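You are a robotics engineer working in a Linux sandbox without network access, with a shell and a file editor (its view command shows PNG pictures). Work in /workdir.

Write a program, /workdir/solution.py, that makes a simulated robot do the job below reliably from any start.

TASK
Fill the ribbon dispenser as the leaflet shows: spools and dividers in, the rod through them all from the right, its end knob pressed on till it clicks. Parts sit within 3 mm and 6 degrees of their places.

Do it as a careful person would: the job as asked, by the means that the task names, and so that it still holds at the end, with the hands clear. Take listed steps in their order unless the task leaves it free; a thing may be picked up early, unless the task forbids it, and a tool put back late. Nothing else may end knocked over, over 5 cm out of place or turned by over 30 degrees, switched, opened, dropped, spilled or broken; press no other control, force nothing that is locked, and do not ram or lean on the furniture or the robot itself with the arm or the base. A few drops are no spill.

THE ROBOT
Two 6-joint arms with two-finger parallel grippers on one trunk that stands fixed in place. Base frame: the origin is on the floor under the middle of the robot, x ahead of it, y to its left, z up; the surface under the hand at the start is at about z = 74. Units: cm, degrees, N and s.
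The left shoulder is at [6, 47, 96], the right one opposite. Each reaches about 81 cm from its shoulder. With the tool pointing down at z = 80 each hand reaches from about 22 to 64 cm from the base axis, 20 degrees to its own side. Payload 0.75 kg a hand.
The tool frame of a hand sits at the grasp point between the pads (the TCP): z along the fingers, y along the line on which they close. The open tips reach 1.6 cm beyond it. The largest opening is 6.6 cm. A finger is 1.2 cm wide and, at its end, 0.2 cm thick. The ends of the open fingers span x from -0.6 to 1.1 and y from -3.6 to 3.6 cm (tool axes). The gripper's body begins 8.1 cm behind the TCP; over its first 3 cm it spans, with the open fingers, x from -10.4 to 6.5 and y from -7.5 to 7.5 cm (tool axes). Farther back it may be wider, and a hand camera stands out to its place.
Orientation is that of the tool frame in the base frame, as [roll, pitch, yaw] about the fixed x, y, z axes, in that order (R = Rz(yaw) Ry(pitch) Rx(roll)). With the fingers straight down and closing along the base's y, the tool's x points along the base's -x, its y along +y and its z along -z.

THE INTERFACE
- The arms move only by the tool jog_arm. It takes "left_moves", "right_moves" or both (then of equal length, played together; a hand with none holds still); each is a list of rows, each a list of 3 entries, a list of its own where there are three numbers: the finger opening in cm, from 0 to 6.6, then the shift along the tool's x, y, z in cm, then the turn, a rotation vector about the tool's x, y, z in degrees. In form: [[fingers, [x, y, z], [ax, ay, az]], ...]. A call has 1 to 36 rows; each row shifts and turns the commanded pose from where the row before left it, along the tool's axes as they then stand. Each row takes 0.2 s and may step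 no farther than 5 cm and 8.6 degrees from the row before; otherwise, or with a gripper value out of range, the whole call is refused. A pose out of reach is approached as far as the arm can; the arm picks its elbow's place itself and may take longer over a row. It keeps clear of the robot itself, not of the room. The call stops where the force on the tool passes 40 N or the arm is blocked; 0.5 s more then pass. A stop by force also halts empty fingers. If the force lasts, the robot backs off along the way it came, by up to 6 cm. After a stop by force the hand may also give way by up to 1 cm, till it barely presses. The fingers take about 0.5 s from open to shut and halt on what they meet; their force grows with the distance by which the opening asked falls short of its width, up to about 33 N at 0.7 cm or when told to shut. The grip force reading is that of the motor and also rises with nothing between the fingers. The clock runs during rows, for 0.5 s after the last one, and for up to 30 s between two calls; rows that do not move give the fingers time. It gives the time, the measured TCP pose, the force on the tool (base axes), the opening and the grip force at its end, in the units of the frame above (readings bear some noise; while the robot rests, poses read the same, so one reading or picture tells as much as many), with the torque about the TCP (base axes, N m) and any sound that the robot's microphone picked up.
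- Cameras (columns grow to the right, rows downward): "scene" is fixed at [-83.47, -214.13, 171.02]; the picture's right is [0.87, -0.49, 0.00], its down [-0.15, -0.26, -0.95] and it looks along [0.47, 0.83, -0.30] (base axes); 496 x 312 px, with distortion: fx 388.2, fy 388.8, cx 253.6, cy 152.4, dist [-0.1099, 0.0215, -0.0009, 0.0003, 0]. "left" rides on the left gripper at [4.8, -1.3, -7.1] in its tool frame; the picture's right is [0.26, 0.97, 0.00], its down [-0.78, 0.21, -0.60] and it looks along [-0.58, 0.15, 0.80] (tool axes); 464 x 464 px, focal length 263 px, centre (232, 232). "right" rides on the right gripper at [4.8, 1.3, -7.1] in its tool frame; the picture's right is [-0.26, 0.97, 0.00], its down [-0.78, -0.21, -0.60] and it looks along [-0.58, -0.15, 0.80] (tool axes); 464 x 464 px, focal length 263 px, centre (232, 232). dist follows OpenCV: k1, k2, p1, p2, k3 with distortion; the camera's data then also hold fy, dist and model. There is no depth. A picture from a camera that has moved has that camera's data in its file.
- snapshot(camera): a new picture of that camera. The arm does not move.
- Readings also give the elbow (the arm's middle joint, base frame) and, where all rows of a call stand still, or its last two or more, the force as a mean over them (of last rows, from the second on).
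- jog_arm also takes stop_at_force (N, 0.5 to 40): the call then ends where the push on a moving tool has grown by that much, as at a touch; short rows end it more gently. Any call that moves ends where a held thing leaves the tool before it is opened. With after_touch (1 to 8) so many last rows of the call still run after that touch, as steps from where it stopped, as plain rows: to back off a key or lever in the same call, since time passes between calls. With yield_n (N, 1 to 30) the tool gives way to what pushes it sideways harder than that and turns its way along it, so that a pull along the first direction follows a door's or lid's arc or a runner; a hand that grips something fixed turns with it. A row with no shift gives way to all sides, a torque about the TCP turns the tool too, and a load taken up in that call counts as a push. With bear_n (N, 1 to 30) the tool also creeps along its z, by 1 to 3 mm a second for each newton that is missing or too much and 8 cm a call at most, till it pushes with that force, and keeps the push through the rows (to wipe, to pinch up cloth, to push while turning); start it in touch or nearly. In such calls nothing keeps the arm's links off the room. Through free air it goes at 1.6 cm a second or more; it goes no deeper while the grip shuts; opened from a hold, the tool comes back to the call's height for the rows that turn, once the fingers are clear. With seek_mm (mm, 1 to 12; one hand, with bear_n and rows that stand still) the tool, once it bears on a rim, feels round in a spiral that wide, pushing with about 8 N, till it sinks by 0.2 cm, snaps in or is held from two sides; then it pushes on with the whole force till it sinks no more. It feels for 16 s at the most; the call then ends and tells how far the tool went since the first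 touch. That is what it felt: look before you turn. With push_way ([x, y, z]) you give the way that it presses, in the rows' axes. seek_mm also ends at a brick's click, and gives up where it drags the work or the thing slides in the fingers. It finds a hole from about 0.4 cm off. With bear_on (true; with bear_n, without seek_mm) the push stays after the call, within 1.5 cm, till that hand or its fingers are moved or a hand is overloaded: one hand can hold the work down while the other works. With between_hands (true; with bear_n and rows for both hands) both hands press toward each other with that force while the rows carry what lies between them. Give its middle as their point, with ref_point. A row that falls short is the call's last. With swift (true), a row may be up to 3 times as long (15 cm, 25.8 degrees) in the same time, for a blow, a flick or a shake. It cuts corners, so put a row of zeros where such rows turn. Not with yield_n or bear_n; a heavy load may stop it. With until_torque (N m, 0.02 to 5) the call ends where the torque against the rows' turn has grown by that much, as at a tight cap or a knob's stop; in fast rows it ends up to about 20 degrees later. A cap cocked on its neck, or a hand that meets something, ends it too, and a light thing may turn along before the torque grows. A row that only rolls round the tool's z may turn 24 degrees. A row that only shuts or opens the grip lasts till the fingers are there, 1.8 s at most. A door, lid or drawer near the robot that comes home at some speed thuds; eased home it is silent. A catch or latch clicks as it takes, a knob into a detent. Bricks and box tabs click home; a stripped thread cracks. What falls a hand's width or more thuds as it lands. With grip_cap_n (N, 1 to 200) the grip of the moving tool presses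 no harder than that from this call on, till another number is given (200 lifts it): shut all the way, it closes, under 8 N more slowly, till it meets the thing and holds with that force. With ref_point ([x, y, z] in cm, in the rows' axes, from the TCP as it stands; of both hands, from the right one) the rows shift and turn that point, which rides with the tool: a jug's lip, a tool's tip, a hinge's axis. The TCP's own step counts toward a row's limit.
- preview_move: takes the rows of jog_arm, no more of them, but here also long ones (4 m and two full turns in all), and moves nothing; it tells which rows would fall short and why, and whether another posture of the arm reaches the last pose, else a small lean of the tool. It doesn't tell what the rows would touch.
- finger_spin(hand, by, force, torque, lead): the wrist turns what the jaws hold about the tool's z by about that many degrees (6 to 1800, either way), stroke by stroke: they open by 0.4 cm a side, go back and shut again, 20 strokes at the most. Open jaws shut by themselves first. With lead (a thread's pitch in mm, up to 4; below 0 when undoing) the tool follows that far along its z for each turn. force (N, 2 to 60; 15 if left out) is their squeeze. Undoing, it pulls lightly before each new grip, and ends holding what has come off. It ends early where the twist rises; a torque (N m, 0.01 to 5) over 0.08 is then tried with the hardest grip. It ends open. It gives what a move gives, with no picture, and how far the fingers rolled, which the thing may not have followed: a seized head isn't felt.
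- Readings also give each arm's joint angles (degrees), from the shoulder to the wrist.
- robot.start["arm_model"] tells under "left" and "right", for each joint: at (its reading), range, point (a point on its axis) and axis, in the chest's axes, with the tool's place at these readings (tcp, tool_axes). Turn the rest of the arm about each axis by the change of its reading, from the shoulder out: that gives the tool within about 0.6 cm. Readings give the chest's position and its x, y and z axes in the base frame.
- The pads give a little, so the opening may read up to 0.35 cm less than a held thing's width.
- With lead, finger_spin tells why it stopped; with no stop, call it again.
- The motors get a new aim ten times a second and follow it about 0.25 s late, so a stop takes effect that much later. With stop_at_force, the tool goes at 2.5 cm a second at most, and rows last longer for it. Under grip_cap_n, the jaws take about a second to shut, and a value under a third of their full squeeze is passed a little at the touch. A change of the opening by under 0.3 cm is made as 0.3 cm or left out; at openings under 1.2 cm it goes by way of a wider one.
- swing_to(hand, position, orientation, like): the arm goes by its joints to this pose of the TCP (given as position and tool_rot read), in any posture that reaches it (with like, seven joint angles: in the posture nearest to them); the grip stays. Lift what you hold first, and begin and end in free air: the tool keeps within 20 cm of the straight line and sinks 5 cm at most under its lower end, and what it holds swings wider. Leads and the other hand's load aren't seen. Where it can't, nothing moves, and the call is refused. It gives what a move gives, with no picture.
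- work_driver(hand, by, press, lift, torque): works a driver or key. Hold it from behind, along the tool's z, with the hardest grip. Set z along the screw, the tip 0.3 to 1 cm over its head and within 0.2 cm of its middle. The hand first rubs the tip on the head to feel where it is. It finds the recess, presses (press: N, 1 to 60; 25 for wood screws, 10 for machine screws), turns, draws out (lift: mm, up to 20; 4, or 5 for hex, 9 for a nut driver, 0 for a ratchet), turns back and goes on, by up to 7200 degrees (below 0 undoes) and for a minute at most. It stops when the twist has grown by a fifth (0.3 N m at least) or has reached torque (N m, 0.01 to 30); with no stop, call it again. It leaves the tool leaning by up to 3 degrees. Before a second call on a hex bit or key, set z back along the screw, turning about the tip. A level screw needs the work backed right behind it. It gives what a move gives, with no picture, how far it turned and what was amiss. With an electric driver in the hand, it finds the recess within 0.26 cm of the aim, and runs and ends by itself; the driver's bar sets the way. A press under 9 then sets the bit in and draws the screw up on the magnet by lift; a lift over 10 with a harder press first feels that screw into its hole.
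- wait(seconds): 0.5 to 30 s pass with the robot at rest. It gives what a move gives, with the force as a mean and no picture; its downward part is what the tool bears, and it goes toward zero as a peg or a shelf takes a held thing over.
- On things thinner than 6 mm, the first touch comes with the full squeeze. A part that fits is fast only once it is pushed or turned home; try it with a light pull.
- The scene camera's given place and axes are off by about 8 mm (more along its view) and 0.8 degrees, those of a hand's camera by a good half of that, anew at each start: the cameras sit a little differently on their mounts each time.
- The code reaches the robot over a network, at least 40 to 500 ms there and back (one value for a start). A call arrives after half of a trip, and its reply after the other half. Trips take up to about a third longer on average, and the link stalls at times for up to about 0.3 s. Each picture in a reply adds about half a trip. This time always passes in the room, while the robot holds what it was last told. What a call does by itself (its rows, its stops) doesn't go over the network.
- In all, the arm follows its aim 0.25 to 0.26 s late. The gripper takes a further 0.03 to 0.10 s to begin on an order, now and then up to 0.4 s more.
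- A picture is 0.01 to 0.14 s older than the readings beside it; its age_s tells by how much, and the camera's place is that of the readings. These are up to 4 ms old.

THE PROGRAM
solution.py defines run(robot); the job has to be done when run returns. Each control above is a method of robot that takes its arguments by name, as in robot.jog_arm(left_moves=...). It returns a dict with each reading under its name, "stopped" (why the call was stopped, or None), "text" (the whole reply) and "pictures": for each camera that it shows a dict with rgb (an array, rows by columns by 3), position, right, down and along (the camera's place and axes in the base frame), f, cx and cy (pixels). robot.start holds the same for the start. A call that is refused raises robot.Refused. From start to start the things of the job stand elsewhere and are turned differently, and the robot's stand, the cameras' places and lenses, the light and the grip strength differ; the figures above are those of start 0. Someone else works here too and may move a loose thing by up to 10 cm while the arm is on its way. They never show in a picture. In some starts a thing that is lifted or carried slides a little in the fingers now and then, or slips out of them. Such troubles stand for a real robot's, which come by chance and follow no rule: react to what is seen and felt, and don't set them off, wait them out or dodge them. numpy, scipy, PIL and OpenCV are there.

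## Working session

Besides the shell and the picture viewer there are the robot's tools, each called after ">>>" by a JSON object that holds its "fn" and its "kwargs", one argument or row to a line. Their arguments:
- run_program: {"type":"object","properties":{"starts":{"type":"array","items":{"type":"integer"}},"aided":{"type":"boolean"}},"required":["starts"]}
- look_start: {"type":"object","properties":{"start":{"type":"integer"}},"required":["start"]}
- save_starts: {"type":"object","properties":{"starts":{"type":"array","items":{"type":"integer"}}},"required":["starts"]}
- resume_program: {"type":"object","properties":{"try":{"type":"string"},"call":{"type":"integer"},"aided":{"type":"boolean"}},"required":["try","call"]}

Start 0 reads:
time: 0.0
left_position: [39.47, 37.75, 104.78]
left_tool_rot: [179.8, -1.1, 180.0]
left_force: [-0.1, 0.3, 0.7]
left_moment: [0.02, -0.02, -0.01]
left_gripper_width: 6.61
left_gripper_force: 0.1
left_joint angles: [15.4, -1.5, 0.0, 94.1, 0.1, 88.5, 15.3]
left_elbow: [10.99, 45.61, 126.1]
right_position: [34.58, -6.44, 99.07]
right_tool_rot: [-178.9, -0.8, -179.6]
right_force: [0.3, 0.4, 0.1]
right_moment: [0.01, 0.01, 0.0]
right_gripper_width: 6.61
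right_gripper_force: 0.0
right_joint angles: [54.8, 29.8, 0.0, 60.3, 0.1, 91.3, 54.4]
right_elbow: [17.6, -30.59, 119.11]
chest position: [0.0, 0.02, 96.0]
chest axes: [[1.0, 0.0004, 0.0], [-0.0004, 1.0, 0.0], [0.0, 0.0, 1.0]]
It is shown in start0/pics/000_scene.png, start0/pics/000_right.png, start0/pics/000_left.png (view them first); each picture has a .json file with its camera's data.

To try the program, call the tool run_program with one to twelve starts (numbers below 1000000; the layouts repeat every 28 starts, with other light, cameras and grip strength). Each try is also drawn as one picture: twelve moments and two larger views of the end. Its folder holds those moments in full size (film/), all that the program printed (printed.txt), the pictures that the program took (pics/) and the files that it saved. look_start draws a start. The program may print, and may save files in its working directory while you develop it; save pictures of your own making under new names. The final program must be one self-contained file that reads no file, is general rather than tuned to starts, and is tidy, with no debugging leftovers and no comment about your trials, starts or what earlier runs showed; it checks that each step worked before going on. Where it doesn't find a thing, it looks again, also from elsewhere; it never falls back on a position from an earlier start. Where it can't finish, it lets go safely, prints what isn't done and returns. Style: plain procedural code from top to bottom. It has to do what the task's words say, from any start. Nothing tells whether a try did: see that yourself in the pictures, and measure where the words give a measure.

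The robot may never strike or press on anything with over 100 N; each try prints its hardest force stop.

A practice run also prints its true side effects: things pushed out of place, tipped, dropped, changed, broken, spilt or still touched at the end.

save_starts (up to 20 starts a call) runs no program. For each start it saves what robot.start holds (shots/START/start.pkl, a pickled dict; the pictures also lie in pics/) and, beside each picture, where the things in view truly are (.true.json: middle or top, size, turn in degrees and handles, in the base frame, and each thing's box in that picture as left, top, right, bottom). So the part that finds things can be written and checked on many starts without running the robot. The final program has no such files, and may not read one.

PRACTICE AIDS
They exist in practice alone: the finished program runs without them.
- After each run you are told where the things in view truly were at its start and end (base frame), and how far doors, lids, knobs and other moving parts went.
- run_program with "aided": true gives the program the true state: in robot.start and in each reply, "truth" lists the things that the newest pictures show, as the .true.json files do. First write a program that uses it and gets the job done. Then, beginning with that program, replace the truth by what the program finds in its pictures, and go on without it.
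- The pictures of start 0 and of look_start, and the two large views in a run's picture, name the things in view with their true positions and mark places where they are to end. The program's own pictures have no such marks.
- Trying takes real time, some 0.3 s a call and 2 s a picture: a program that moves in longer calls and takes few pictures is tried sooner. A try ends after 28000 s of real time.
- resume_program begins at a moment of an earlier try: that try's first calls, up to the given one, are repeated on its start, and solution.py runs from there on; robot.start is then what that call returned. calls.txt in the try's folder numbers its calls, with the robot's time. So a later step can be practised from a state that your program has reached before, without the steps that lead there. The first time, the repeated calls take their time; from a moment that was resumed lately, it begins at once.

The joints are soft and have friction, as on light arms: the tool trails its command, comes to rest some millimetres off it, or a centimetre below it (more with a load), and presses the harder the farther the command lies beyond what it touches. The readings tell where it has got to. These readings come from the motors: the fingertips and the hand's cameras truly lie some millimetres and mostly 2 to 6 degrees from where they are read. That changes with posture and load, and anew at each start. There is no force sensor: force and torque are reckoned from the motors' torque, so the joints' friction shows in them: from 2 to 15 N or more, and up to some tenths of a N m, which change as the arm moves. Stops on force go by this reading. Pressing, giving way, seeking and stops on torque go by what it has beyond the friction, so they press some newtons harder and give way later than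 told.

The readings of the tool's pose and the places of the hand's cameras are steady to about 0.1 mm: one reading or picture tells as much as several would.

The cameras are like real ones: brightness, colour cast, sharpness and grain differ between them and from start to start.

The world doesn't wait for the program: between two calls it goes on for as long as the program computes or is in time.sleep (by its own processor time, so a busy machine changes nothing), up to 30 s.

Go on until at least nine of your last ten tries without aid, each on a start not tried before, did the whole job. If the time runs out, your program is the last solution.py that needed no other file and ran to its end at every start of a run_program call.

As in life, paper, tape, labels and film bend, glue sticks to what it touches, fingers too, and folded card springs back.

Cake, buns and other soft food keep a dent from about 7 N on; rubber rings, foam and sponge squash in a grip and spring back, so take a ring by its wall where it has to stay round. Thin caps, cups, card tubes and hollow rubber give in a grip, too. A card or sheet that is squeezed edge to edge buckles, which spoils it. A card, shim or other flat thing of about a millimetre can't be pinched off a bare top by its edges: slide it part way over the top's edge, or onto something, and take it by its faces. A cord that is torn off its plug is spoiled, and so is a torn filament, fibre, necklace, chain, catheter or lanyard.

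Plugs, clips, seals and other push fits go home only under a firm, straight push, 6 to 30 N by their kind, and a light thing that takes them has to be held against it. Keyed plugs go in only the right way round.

```bash
cd /workdir && ls -laR . | head -50 && cat start0/pics/*.json; nproc; free -g; python3 -c "import cv2, scipy, numpy; print(cv2.__version__, scipy.__version__, numpy.__version__)"; python3 --version
```

```text
.:
total 16
drwxr-xr-x  4 agent agent 4096 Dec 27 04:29 .
drwxr-xr-x 22 root  root  4096 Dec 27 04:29 ..
drwxr-xr-x  2 agent agent 4096 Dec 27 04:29 pics
drwxr-xr-x  3 agent agent 4096 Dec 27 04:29 start0

./pics:
total 8
drwxr-xr-x 2 agent agent 4096 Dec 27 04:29 .
drwxr-xr-x 4 agent agent 4096 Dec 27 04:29 ..

./start0:
total 12
drwxr-xr-x 3 agent agent 4096 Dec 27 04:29 .
drwxr-xr-x 4 agent agent 4096 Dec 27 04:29 ..
drwxr-xr-x 2 agent agent 4096 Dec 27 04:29 pics

./start0/pics:
total 848
drwxr-xr-x 2 agent agent   4096 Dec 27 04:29 .
drwxr-xr-x 3 agent agent   4096 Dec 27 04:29 ..
-rw-r--r-- 1 agent agent    194 Jan  1  1970 000_left.json
-rw-r--r-- 1 agent agent 295018 Jan  1  1970 000_left.png
-rw-r--r-- 1 agent agent    196 Jan  1  1970 000_right.json
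-rw-r--r-- 1 agent agent 284577 Jan  1  1970 000_right.png
-rw-r--r-- 1 agent agent    278 Jan  1  1970 000_scene.json
-rw-r--r-- 1 agent agent 260670 Jan  1  1970 000_scene.png
{"position": [34.8, 36.51, 111.95], "right": [-0.2563, 0.9665, 0.0075], "down": [0.7877, 0.2043, 0.5812], "along": [0.5602, 0.155, -0.8137], "f": 263.1, "cx": 232.0, "cy": 232.0, "age_s": 0.033}{"position": [29.79, -5.09, 106.19], "right": [0.2488, 0.9683, -0.0235], "down": [0.786, -0.1876, 0.5891], "along": [0.566, -0.1651, -0.8077], "f": 263.1, "cx": 232.0, "cy": 232.0, "age_s": 0.044}{"position": [-83.47, -214.13, 171.02], "right": [0.8691, -0.4947, 0.0], "down": [-0.1505, -0.2644, -0.9526], "along": [0.4713, 0.8279, -0.3042], "f": 388.2, "cx": 253.6, "cy": 152.4, "fy": 388.8, "dist": [-0.1099, 0.0215, -0.0009, 0.0003, 0], "model": "radial", "age_s": 0.057}2
               total        used        free      shared  buff/cache   available
Mem:               3           0           3           0           0           3
Swap:              0           0           0
4.12.0 1.16.1 2.3.5
Python 3.13.15
```

View /workdir/start0/pics/000_scene.png

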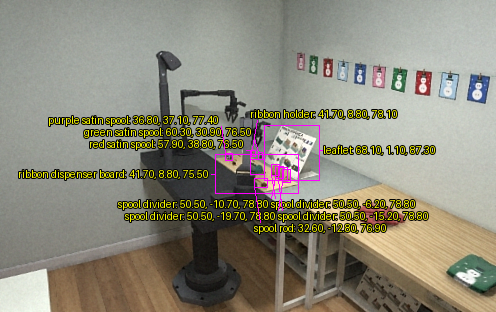

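View /workdir/start0/pics/000_right.png

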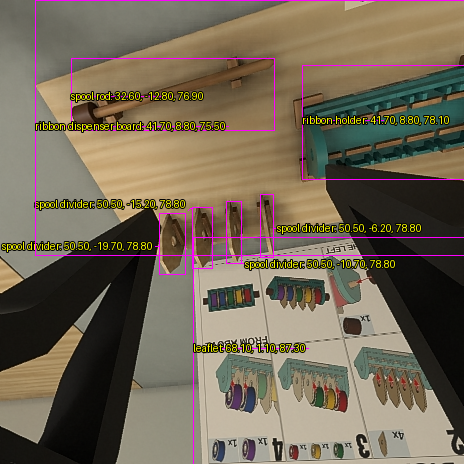

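View /workdir/start0/pics/000_left.png

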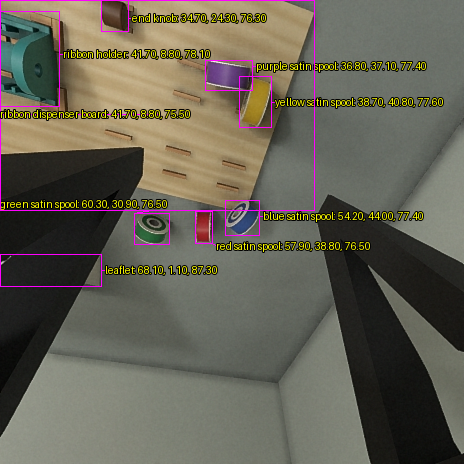

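>>> {"fn": "save_starts", "kwargs": {
  "starts": [0,1,2,3,4,5,6,7,8,9,10,11,12,13]
}}

```text
shots/0: start.pkl, pics/000_scene.true.json, pics/000_right.true.json, pics/000_left.true.json
shots/1: start.pkl, pics/000_scene.true.json, pics/000_right.true.json, pics/000_left.true.json
shots/2: start.pkl, pics/000_scene.true.json, pics/000_right.true.json, pics/000_left.true.json
shots/3: start.pkl, pics/000_scene.true.json, pics/000_right.true.json, pics/000_left.true.json
shots/4: start.pkl, pics/000_scene.true.json, pics/000_right.true.json, pics/000_left.true.json
shots/5: start.pkl, pics/000_scene.true.json, pics/000_right.true.json, pics/000_left.true.json
shots/6: start.pkl, pics/000_scene.true.json, pics/000_right.true.json, pics/000_left.true.json
shots/7: start.pkl, pics/000_scene.true.json, pics/000_right.true.json, pics/000_left.true.json
shots/8: start.pkl, pics/000_scene.true.json, pics/000_right.true.json, pics/000_left.true.json
shots/9: start.pkl, pics/000_scene.true.json, pics/000_right.true.json, pics/000_left.true.json
shots/10: start.pkl, pics/000_scene.true.json, pics/000_right.true.json, pics/000_left.true.json
shots/11: start.pkl, pics/000_scene.true.json, pics/000_right.true.json, pics/000_left.true.json
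shots/12: start.pkl, pics/000_scene.true.json, pics/000_right.true.json, pics/000_left.true.json
shots/13: start.pkl, pics/000_scene.true.json, pics/000_right.true.json, pics/000_left.true.json
```

>>> {"fn": "look_start", "kwargs": {
  "start": 1
}}

```text
time: 0.0
left_position: [34.65, 23.51, 108.03]
left_tool_rot: [179.2, -0.9, -180.0]
left_force: [0.9, -0.7, 0.7]
left_moment: [0.03, 0.01, -0.02]
left_gripper_width: 6.6
left_gripper_force: 0.0
left_joint angles: [39.3, 3.1, 0.0, 82.3, 0.0, 95.8, 39.3]
left_elbow: [11.9, 42.2, 125.6]
right_position: [34.53, -6.78, 99.41]
right_tool_rot: [-179.0, -0.8, -179.6]
right_force: [1.0, -0.1, 0.4]
right_moment: [-0.01, 0.03, 0.01]
right_gripper_width: 6.6
right_gripper_force: 0.0
right_joint angles: [54.6, 29.0, 0.0, 60.9, 0.1, 91.4, 54.2]
right_elbow: [17.4, -30.9, 119.29]
chest position: [0.01, 0.01, 96.0]
chest axes: [[1.0, 0.0, 0.0], [0.0, 1.0, 0.0], [0.0, 0.0, 1.0]]
pictures: runs/002_start1/pics/000_scene.png, runs/002_start1/pics/000_right.png, runs/002_start1/pics/000_left.png
```

```bash
cd /workdir && ls -R shots/0 runs; for c in scene right left; do echo $c; cat shots/0/pics/000_$c.true.json; echo; done; python3 -c "
import pickle
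d=pickle.load(open('shots/0/start.pkl','rb'))
for k,v in d.items():
    if k=='pictures':
        for c,p in v.items(): print(c,{a:(b if a!='rgb' else b.shape) for a,b in p.items()})
    else: print(k,repr(v))
"
```

```text
runs:
002_start1

runs/002_start1:
pics

runs/002_start1/pics:
000_left.json
000_left.png
000_right.json
000_right.png
000_scene.json
000_scene.png

shots/0:
pics
start.pkl

shots/0/pics:
000_left.json
000_left.png
000_left.true.json
000_right.json
000_right.png
000_right.true.json
000_scene.json
000_scene.png
000_scene.true.json
scene
{"time_s": 0.0, "things": [{"name": "red satin spool", "centre": [57.9, 38.8, 76.5], "size": [2.2, 5.0, 5.0], "yaw": 104.0, "tilt": 8, "foot_top_z": [73.7, 79.3], "box": [250, 150, 255, 156]}, {"name": "yellow satin spool", "centre": [38.7, 40.8, 77.6], "size": [2.2, 5.0, 5.0], "yaw": -90.0, "tilt": 0, "foot_top_z": [75.1, 80.1]}, {"name": "green satin spool", "centre": [60.3, 30.9, 76.5], "size": [2.2, 5.0, 5.0], "yaw": 167.0, "tilt": 8, "foot_top_z": [73.7, 79.3], "box": [258, 152, 262, 159]}, {"name": "blue satin spool", "centre": [54.2, 44.0, 77.4], "size": [2.2, 5.0, 5.0], "yaw": 61.0, "tilt": 2, "foot_top_z": [74.8, 80.0]}, {"name": "purple satin spool", "centre": [36.8, 37.1, 77.4], "size": [2.2, 5.0, 5.0], "yaw": 7.0, "tilt": 35, "foot_top_z": [73.9, 80.9], "box": [225, 153, 232, 160]}, {"name": "spool divider", "centre": [50.5, -6.2, 78.8], "size": [0.4, 6.2, 7.8], "yaw": -90.0, "tilt": 0, "foot_top_z": [74.9, 82.7], "box": [271, 164, 279, 175]}, {"name": "spool divider", "centre": [50.5, -10.7, 78.8], "size": [0.4, 6.2, 7.8], "yaw": -90.0, "tilt": 0, "foot_top_z": [74.9, 82.7], "box": [275, 166, 283, 178]}, {"name": "spool divider", "centre": [50.5, -15.2, 78.8], "size": [0.4, 6.2, 7.8], "yaw": -90.0, "tilt":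 0, "foot_top_z": [74.9, 82.7], "box": [278, 167, 287, 180]}, {"name": "spool divider", "centre": [50.5, -19.7, 78.8], "size": [0.4, 6.2, 7.8], "yaw": -90.0, "tilt": 0, "foot_top_z": [74.9, 82.7], "box": [282, 169, 290, 182]}, {"name": "spool rod", "centre": [32.6, -12.8, 76.9], "size": [2.4, 2.4, 20.8], "yaw": -180.0, "tilt": 90, "foot_top_z": [75.6, 78.3], "box": [254, 178, 267, 187]}, {"name": "end knob", "centre": [34.7, 24.3, 76.3], "size": [2.4, 2.4, 2.0], "yaw": -87.0, "tilt": 90, "foot_top_z": [75.1, 77.5]}, {"name": "ribbon holder", "centre": [41.7, 8.8, 78.1], "size": [17.4, 8.0, 6.5], "yaw": -90.0, "tilt": 0, "foot_top_z": [74.9, 81.4], "box": [250, 159, 264, 174]}, {"name": "ribbon dispenser board", "centre": [41.7, 8.8, 75.5], "size": [72.0, 26.0, 3.1], "yaw": -90.0, "tilt": 0, "foot_top_z": [74.0, 77.1], "box": [215, 154, 298, 193]}, {"name": "leaflet", "centre": [68.1, 1.1, 87.3], "size": [42.0, 19.3, 26.5], "yaw": -90.0, "tilt": 0, "foot_top_z": [74.0, 100.5], "box": [264, 125, 319, 180]}]}
right
{"time_s": 0.0, "things": [{"name": "red satin spool", "centre": [57.9, 38.8, 76.5], "size": [2.2, 5.0, 5.0], "yaw": 104.0, "tilt": 8, "foot_top_z": [73.7, 79.3]}, {"name": "yellow satin spool", "centre": [38.7, 40.8, 77.6], "size": [2.2, 5.0, 5.0], "yaw": -90.0, "tilt": 0, "foot_top_z": [75.1, 80.1]}, {"name": "green satin spool", "centre": [60.3, 30.9, 76.5], "size": [2.2, 5.0, 5.0], "yaw": 167.0, "tilt": 8, "foot_top_z": [73.7, 79.3]}, {"name": "blue satin spool", "centre": [54.2, 44.0, 77.4], "size": [2.2, 5.0, 5.0], "yaw": 61.0, "tilt": 2, "foot_top_z": [74.8, 80.0]}, {"name": "purple satin spool", "centre": [36.8, 37.1, 77.4], "size": [2.2, 5.0, 5.0], "yaw": 7.0, "tilt": 35, "foot_top_z": [73.9, 80.9]}, {"name": "spool divider", "centre": [50.5, -6.2, 78.8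], "size": [0.4, 6.2, 7.8], "yaw": -90.0, "tilt": 0, "foot_top_z": [74.9, 82.7], "box": [260, 194, 273, 257]}, {"name": "spool divider", "centre": [50.5, -10.7, 78.8], "size": [0.4, 6.2, 7.8], "yaw": -90.0, "tilt": 0, "foot_top_z": [74.9, 82.7], "box": [226, 201, 241, 263]}, {"name": "spool divider", "centre": [50.5, -15.2, 78.8], "size": [0.4, 6.2, 7.8], "yaw": -90.0, "tilt": 0, "foot_top_z": [74.9, 82.7], "box": [192, 207, 212, 268]}, {"name": "spool divider", "centre": [50.5, -19.7, 78.8], "size": [0.4, 6.2, 7.8], "yaw": -90.0, "tilt": 0, "foot_top_z": [74.9, 82.7], "box": [159, 213, 185, 274]}, {"name": "spool rod", "centre": [32.6, -12.8, 76.9], "size": [2.4, 2.4, 20.8], "yaw": -180.0, "tilt": 90, "foot_top_z": [75.6, 78.3], "box": [71, 58, 274, 130]}, {"name": "end knob", "centre": [34.7, 24.3, 76.3], "size": [2.4, 2.4, 2.0], "yaw": -87.0, "tilt": 90, "foot_top_z": [75.1, 77.5]}, {"name": "ribbon holder", "centre": [41.7, 8.8, 78.1], "size": [17.4, 8.0, 6.5], "yaw": -90.0, "tilt": 0, "foot_top_z": [74.9, 81.4], "box": [302, 65, 464, 179]}, {"name": "ribbon dispenser board", "centre": [41.7, 8.8, 75.5], "size": [72.0, 26.0, 3.1], "yaw": -90.0, "tilt": 0, "foot_top_z": [74.0, 77.1], "box": [35, 0, 464, 255]}, {"name": "leaflet", "centre": [68.1, 1.1, 87.3], "size": [42.0, 19.3, 26.5], "yaw": -90.0, "tilt": 0, "foot_top_z": [74.0, 100.5], "box": [193, 237, 464, 464]}]}
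left
{"time_s": 0.0, "things": [{"name": "red satin spool", "centre": [57.9, 38.8, 76.5], "size": [2.2, 5.0, 5.0], "yaw": 104.0, "tilt": 8, "foot_top_z": [73.7, 79.3], "box": [195, 211, 212, 243]}, {"name": "yellow satin spool", "centre": [38.7, 40.8, 77.6], "size": [2.2, 5.0, 5.0], "yaw": -90.0, "tilt": 0, "foot_top_z": [75.1, 80.1], "box": [239, 76, 271, 127]}, {"name": "green satin spool", "centre": [60.3, 30.9, 76.5], "size": [2.2, 5.0, 5.0], "yaw": 167.0, "tilt": 8, "foot_top_z": [73.7, 79.3], "box": [134, 213, 169, 244]}, {"name": "blue satin spool", "centre": [54.2, 44.0, 77.4], "size": [2.2, 5.0, 5.0], "yaw": 61.0, "tilt": 2, "foot_top_z": [74.8, 80.0], "box": [225, 200, 259, 235]}, {"name": "purple satin spool", "centre": [36.8, 37.1, 77.4], "size": [2.2, 5.0, 5.0], "yaw": 7.0, "tilt": 35, "foot_top_z": [73.9, 80.9], "box": [205, 60, 252, 90]}, {"name": "spool divider", "centre": [50.5, -6.2, 78.8], "size": [0.4, 6.2, 7.8], "yaw": -90.0, "tilt": 0, "foot_top_z": [74.9, 82.7]}, {"name": "spool divider", "centre": [50.5, -10.7, 78.8], "size": [0.4, 6.2, 7.8], "yaw": -90.0, "tilt": 0, "foot_top_z": [74.9, 82.7]}, {"name": "spool divider", "centre": [50.5, -15.2, 78.8], "size": [0.4, 6.2, 7.8], "yaw": -90.0, "tilt": 0, "foot_top_z": [74.9, 82.7]}, {"name": "spool divider", "centre": [50.5, -19.7, 78.8], "size": [0.4, 6.2, 7.8], "yaw": -90.0, "tilt": 0, "foot_top_z": [74.9, 82.7]}, {"name": "spool rod", "centre": [32.6, -12.8, 76.9], "size": [2.4, 2.4, 20.8], "yaw": -180.0, "tilt": 90, "foot_top_z": [75.6, 78.3]}, {"name": "end knob", "centre": [34.7, 24.3, 76.3], "size": [2.4, 2.4, 2.0], "yaw": -87.0, "tilt": 90, "foot_top_z": [75.1, 77.5], "box": [101, 0, 128, 31]}, {"name": "ribbon holder", "centre": [41.7, 8.8, 78.1], "size": [17.4, 8.0, 6.5], "yaw": -90.0, "tilt":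 0, "foot_top_z": [74.9, 81.4], "box": [0, 11, 59, 106]}, {"name": "ribbon dispenser board", "centre": [41.7, 8.8, 75.5], "size": [72.0, 26.0, 3.1], "yaw": -90.0, "tilt": 0, "foot_top_z": [74.0, 77.1], "box": [0, 0, 314, 210]}, {"name": "leaflet", "centre": [68.1, 1.1, 87.3], "size": [42.0, 19.3, 26.5], "yaw": -90.0, "tilt": 0, "foot_top_z": [74.0, 100.5], "box": [0, 254, 101, 286]}]}
stopped None
text 'time: 0.0\nleft_position: [39.47, 37.75, 104.78]\nleft_tool_rot: [179.8, -1.1, 180.0]\nleft_force: [-0.1, 0.3, 0.7]\nleft_moment: [0.02, -0.02, -0.01]\nleft_gripper_width: 6.61\nleft_gripper_force: 0.1\nleft_joint angles: [15.4, -1.5, 0.0, 94.1, 0.1, 88.5, 15.3]\nleft_elbow: [10.99, 45.61, 126.1]\nright_position: [34.58, -6.44, 99.07]\nright_tool_rot: [-178.9, -0.8, -179.6]\nright_force: [0.3, 0.4, 0.1]\nright_moment: [0.01, 0.01, 0.0]\nright_gripper_width: 6.61\nright_gripper_force: 0.0\nright_joint angles: [54.8, 29.8, 0.0, 60.3, 0.1, 91.3, 54.4]\nright_elbow: [17.6, -30.59, 119.11]\nchest position: [0.0, 0.02, 96.0]\nchest axes: [[1.0, 0.0004, 0.0], [-0.0004, 1.0, 0.0], [0.0, 0.0, 1.0]]'
time 0.0
left_position [39.47, 37.75, 104.78]
left_tool_rot [179.8, -1.1, 180.0]
left_force [-0.1, 0.3, 0.7]
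left_moment [0.02, -0.02, -0.01]
left_gripper_width 6.61
left_gripper_force 0.1
left_joint angles [15.4, -1.5, 0.0, 94.1, 0.1, 88.5, 15.3]
left_elbow [10.99, 45.61, 126.1]
right_position [34.58, -6.44, 99.07]
right_tool_rot [-178.9, -0.8, -179.6]
right_force [0.3, 0.4, 0.1]
right_moment [0.01, 0.01, 0.0]
right_gripper_width 6.61
right_gripper_force 0.0
right_joint angles [54.8, 29.8, 0.0, 60.3, 0.1, 91.3, 54.4]
right_elbow [17.6, -30.59, 119.11]
chest position [0.0, 0.02, 96.0]
chest axes [[1.0, 0.0004, 0.0], [-0.0004, 1.0, 0.0], [0.0, 0.0, 1.0]]
scene {'position': array([ -83.47, -214.13,  171.02]), 'right': array([ 0.8691, -0.4947,  0.    ]), 'down': array([-0.1505, -0.2644, -0.9526]), 'along': array([ 0.4713,  0.8279, -0.3042]), 'f': 388.2, 'cx': 253.6, 'cy': 152.4, 'fy': 388.8, 'dist': array([-0.1099,  0.0215, -0.0009,  0.0003,  0.    ]), 'model': 'radial', 'age_s': 0.057, 'rgb': (312, 496, 3)}
right {'position': array([ 29.79,  -5.09, 106.19]), 'right': array([ 0.2488,  0.9683, -0.0235]), 'down': array([ 0.786 , -0.1876,  0.5891]), 'along': array([ 0.566 , -0.1651, -0.8077]), 'f': 263.1, 'cx': 232.0, 'cy': 232.0, 'age_s': 0.044, 'rgb': (464, 464, 3)}
left {'position': array([ 34.8 ,  36.51, 111.95]), 'right': array([-0.2563,  0.9665,  0.0075]), 'down': array([0.7877, 0.2043, 0.5812]), 'along': array([ 0.5602,  0.155 , -0.8137]), 'f': 263.1, 'cx': 232.0, 'cy': 232.0, 'age_s': 0.033, 'rgb': (464, 464, 3)}
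arm_model {'left': {'at': [15.39, -1.47, 0.0, 94.13, 0.1, 88.54, 15.33], 'range': [[-175.0, 175.0], [-104.0, 70.0], [0.0, 0.0], [2.0, 178.0], [-175.0, 175.0], [-105.0, 126.0], [-175.0, 175.0]], 'point': [[6.0, 47.0, -4.8], [6.0, 47.0, 0.0], [6.0, 47.0, 0.0], [11.0, 45.62, 30.14], [30.26, 40.32, 29.21], [39.89, 37.67, 28.75], [39.67, 37.71, 18.28]], 'axis': [[0.0, 0.0, -1.0], [0.2654, 0.9641, 0.0], [0.0, 0.0, 0.0], [0.2654, 0.9641, 0.0], [-0.9631, 0.2651, 0.0464], [0.2654, 0.9642, -0.0017], [0.0206, -0.0039, 0.9998]], 'slides': [False, False, False, False, False, False, False], 'tcp': [39.49, 37.75, 8.78], 'tool_axes': [[-0.9998, 0.0002, 0.0198], [0.0003, 1.0, 0.0039], [-0.0198, 0.0039, -0.9998]]}, 'right': {'at': [54.8, 29.77, 0.0, 60.33, 0.06, 91.27, 54.39], 'range': [[-175.0, 175.0], [-104.0, 70.0], [0.0, 0.0], [2.0, 178.0], [-175.0, 175.0], [-105.0, 126.0], [-175.0, 175.0]], 'point': [[6.0, -47.0, -4.81], [6.0, -47.0, 0.0], [6.0, -47.0, 0.0], [17.56, -30.61, 23.09], [29.09, -14.26, 23.05], [34.86, -6.09, 23.03], [34.7, -6.29, 12.56]], 'axis': [[0.0, 0.0, 1.0], [-0.8172, 0.5764, 0.0], [0.0, 0.0, 0.0], [-0.8172, 0.5764, 0.0], [0.5764, 0.8172, -0.0017], [-0.8172, 0.5764, 0.001], [-0.0146, -0.019, -0.9997]], 'slides': [False, False, False, False, False, False, False], 'tcp': [34.57, -6.47, 3.07], 'tool_axes': [[-0.9999, -0.0063, 0.014], [-0.0066, 0.9998, -0.0189], [-0.0138, -0.019, -0.9997]]}}
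```

>>> {"fn": "save_starts", "kwargs": {
  "starts": [14,15,16,17,18,19,20,21,22,23,24,25,26,27]
}}

```text
shots/14: start.pkl, pics/000_scene.true.json, pics/000_right.true.json, pics/000_left.true.json
shots/15: start.pkl, pics/000_scene.true.json, pics/000_right.true.json, pics/000_left.true.json
shots/16: start.pkl, pics/000_scene.true.json, pics/000_right.true.json, pics/000_left.true.json
shots/17: start.pkl, pics/000_scene.true.json, pics/000_right.true.json, pics/000_left.true.json
shots/18: start.pkl, pics/000_scene.true.json, pics/000_right.true.json, pics/000_left.true.json
shots/19: start.pkl, pics/000_scene.true.json, pics/000_right.true.json, pics/000_left.true.json
shots/20: start.pkl, pics/000_scene.true.json, pics/000_right.true.json, pics/000_left.true.json
shots/21: start.pkl, pics/000_scene.true.json, pics/000_right.true.json, pics/000_left.true.json
shots/22: start.pkl, pics/000_scene.true.json, pics/000_right.true.json, pics/000_left.true.json
shots/23: start.pkl, pics/000_scene.true.json, pics/000_right.true.json, pics/000_left.true.json
shots/24: start.pkl, pics/000_scene.true.json, pics/000_right.true.json, pics/000_left.true.json
shots/25: start.pkl, pics/000_scene.true.json, pics/000_right.true.json, pics/000_left.true.json
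shots/26: start.pkl, pics/000_scene.true.json, pics/000_right.true.json, pics/000_left.true.json
shots/27: start.pkl, pics/000_scene.true.json, pics/000_right.true.json, pics/000_left.true.json
```

```bash
cd /workdir && python3 -c "
import json,pickle
for s in range(28):
    t=json.load(open(f'shots/{s}/pics/000_scene.true.json'))['things']
    d=pickle.load(open(f'shots/{s}/start.pkl','rb'))
    print('==',s,d['left_position'],d['right_position'],d['left_tool_rot'],d['chest position'])
    for x in t:
        print('   ',x['name'],x['centre'],x['size'],x['yaw'],x['tilt'])
" > all_truth.txt; head -100 all_truth.txt; mkdir -p v; python3 -c "
import cv2,numpy as np
for k in range(4):
    rows=[]
    for r in range(2):
        row=[]
        for s in (k*4+r*2,k*4+r*2+1):
            for c in ('left','right'):
                im=cv2.imread(f'shots/{s}/pics/000_{c}.png')[::-1,::-1].copy()
                cv2.putText(im,str(s),(5,20),0,0.7,(0,255,255),2)
                row.append(im)
        rows.append(np.hstack(row))
    cv2.imwrite(f'v/m{k}.png',np.vstack(rows))
"
```

```text
== 0 [39.47, 37.75, 104.78] [34.58, -6.44, 99.07] [179.8, -1.1, 180.0] [0.0, 0.02, 96.0]
    red satin spool [57.9, 38.8, 76.5] [2.2, 5.0, 5.0] 104.0 8
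    yellow satin spool [38.7, 40.8, 77.6] [2.2, 5.0, 5.0] -90.0 0
    green satin spool [60.3, 30.9, 76.5] [2.2, 5.0, 5.0] 167.0 8
    blue satin spool [54.2, 44.0, 77.4] [2.2, 5.0, 5.0] 61.0 2
    purple satin spool [36.8, 37.1, 77.4] [2.2, 5.0, 5.0] 7.0 35
    spool divider [50.5, -6.2, 78.8] [0.4, 6.2, 7.8] -90.0 0
    spool divider [50.5, -10.7, 78.8] [0.4, 6.2, 7.8] -90.0 0
    spool divider [50.5, -15.2, 78.8] [0.4, 6.2, 7.8] -90.0 0
    spool divider [50.5, -19.7, 78.8] [0.4, 6.2, 7.8] -90.0 0
    spool rod [32.6, -12.8, 76.9] [2.4, 2.4, 20.8] -180.0 90
    end knob [34.7, 24.3, 76.3] [2.4, 2.4, 2.0] -87.0 90
    ribbon holder [41.7, 8.8, 78.1] [17.4, 8.0, 6.5] -90.0 0
    ribbon dispenser board [41.7, 8.8, 75.5] [72.0, 26.0, 3.1] -90.0 0
    leaflet [68.1, 1.1, 87.3] [42.0, 19.3, 26.5] -90.0 0
== 1 [34.65, 23.51, 108.03] [34.53, -6.78, 99.41] [179.2, -0.9, -180.0] [0.01, 0.01, 96.0]
    red satin spool [58.7, 28.4, 76.5] [2.2, 5.0, 5.0] 4.0 8
    yellow satin spool [38.4, 39.3, 77.4] [2.2, 5.0, 5.0] -119.0 5
    green satin spool [52.9, 17.1, 77.4] [2.2, 5.0, 5.0] 149.0 3
    blue satin spool [56.0, 43.4, 75.1] [2.2, 5.0, 5.0] 139.0 90
    purple satin spool [45.1, 31.1, 77.4] [2.2, 5.0, 5.0] -107.0 159
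    spool divider [50.5, -11.2, 78.8] [0.4, 6.2, 7.8] -90.0 0
    spool divider [50.5, -15.7, 78.8] [0.4, 6.2, 7.8] -90.0 0
    spool divider [50.5, -20.2, 78.8] [0.4, 6.2, 7.8] -90.0 0
    spool divider [50.5, -24.7, 78.8] [0.4, 6.2, 7.8] -90.0 0
    spool rod [32.6, -17.8, 76.9] [2.4, 2.4, 20.8] -180.0 90
    end knob [34.7, 19.3, 76.3] [2.4, 2.4, 2.0] -90.0 90
    ribbon holder [41.7, 3.8, 78.1] [17.4, 8.0, 6.5] -90.0 0
    ribbon dispenser board [41.7, 3.8, 75.5] [72.0, 26.0, 3.1] -90.0 0
    leaflet [73.5, 1.5, 87.3] [42.0, 19.3, 26.5] -94.0 0
== 2 [41.04, 30.02, 106.09] [37.29, -64.87, 95.46] [179.5, -1.1, 179.8] [0.0, -0.02, 95.99]
    red satin spool [65.4, 33.0, 75.1] [2.2, 5.0, 5.0] -35.0 90
    yellow satin spool [45.2, 43.9, 77.4] [2.2, 5.0, 5.0] 69.0 5
    green satin spool [64.6, 21.3, 76.5] [2.2, 5.0, 5.0] 57.0 7
    blue satin spool [64.1, 41.5, 75.1] [2.2, 5.0, 5.0] -175.0 90
    purple satin spool [49.9, 27.9, 77.4] [2.2, 5.0, 5.0] -174.0 5
    spool divider [55.5, -6.2, 78.8] [0.4, 6.2, 7.8] -90.0 0
    spool divider [55.5, -10.7, 78.8] [0.4, 6.2, 7.8] -90.0 0
    spool divider [55.5, -15.2, 78.8] [0.4, 6.2, 7.8] -90.0 0
    spool divider [55.5, -19.7, 78.8] [0.4, 6.2, 7.8] -90.0 0
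    spool rod [37.6, -12.8, 76.9] [2.4, 2.4, 20.8] -180.0 90
    end knob [39.7, 24.3, 76.3] [2.4, 2.4, 2.0] -90.0 90
    ribbon holder [46.7, 8.8, 78.1] [17.4, 8.0, 6.5] -90.0 0
    ribbon dispenser board [46.7, 8.8, 75.5] [72.0, 26.0, 3.1] -90.0 0Traceback (most recent call last):
  File "<string>", line 8, in <module>
    print('   ',x['name'],x['centre'],x['size'],x['yaw'],x['tilt'])
                                      ~^^^^^^^^
KeyError: 'size'
```

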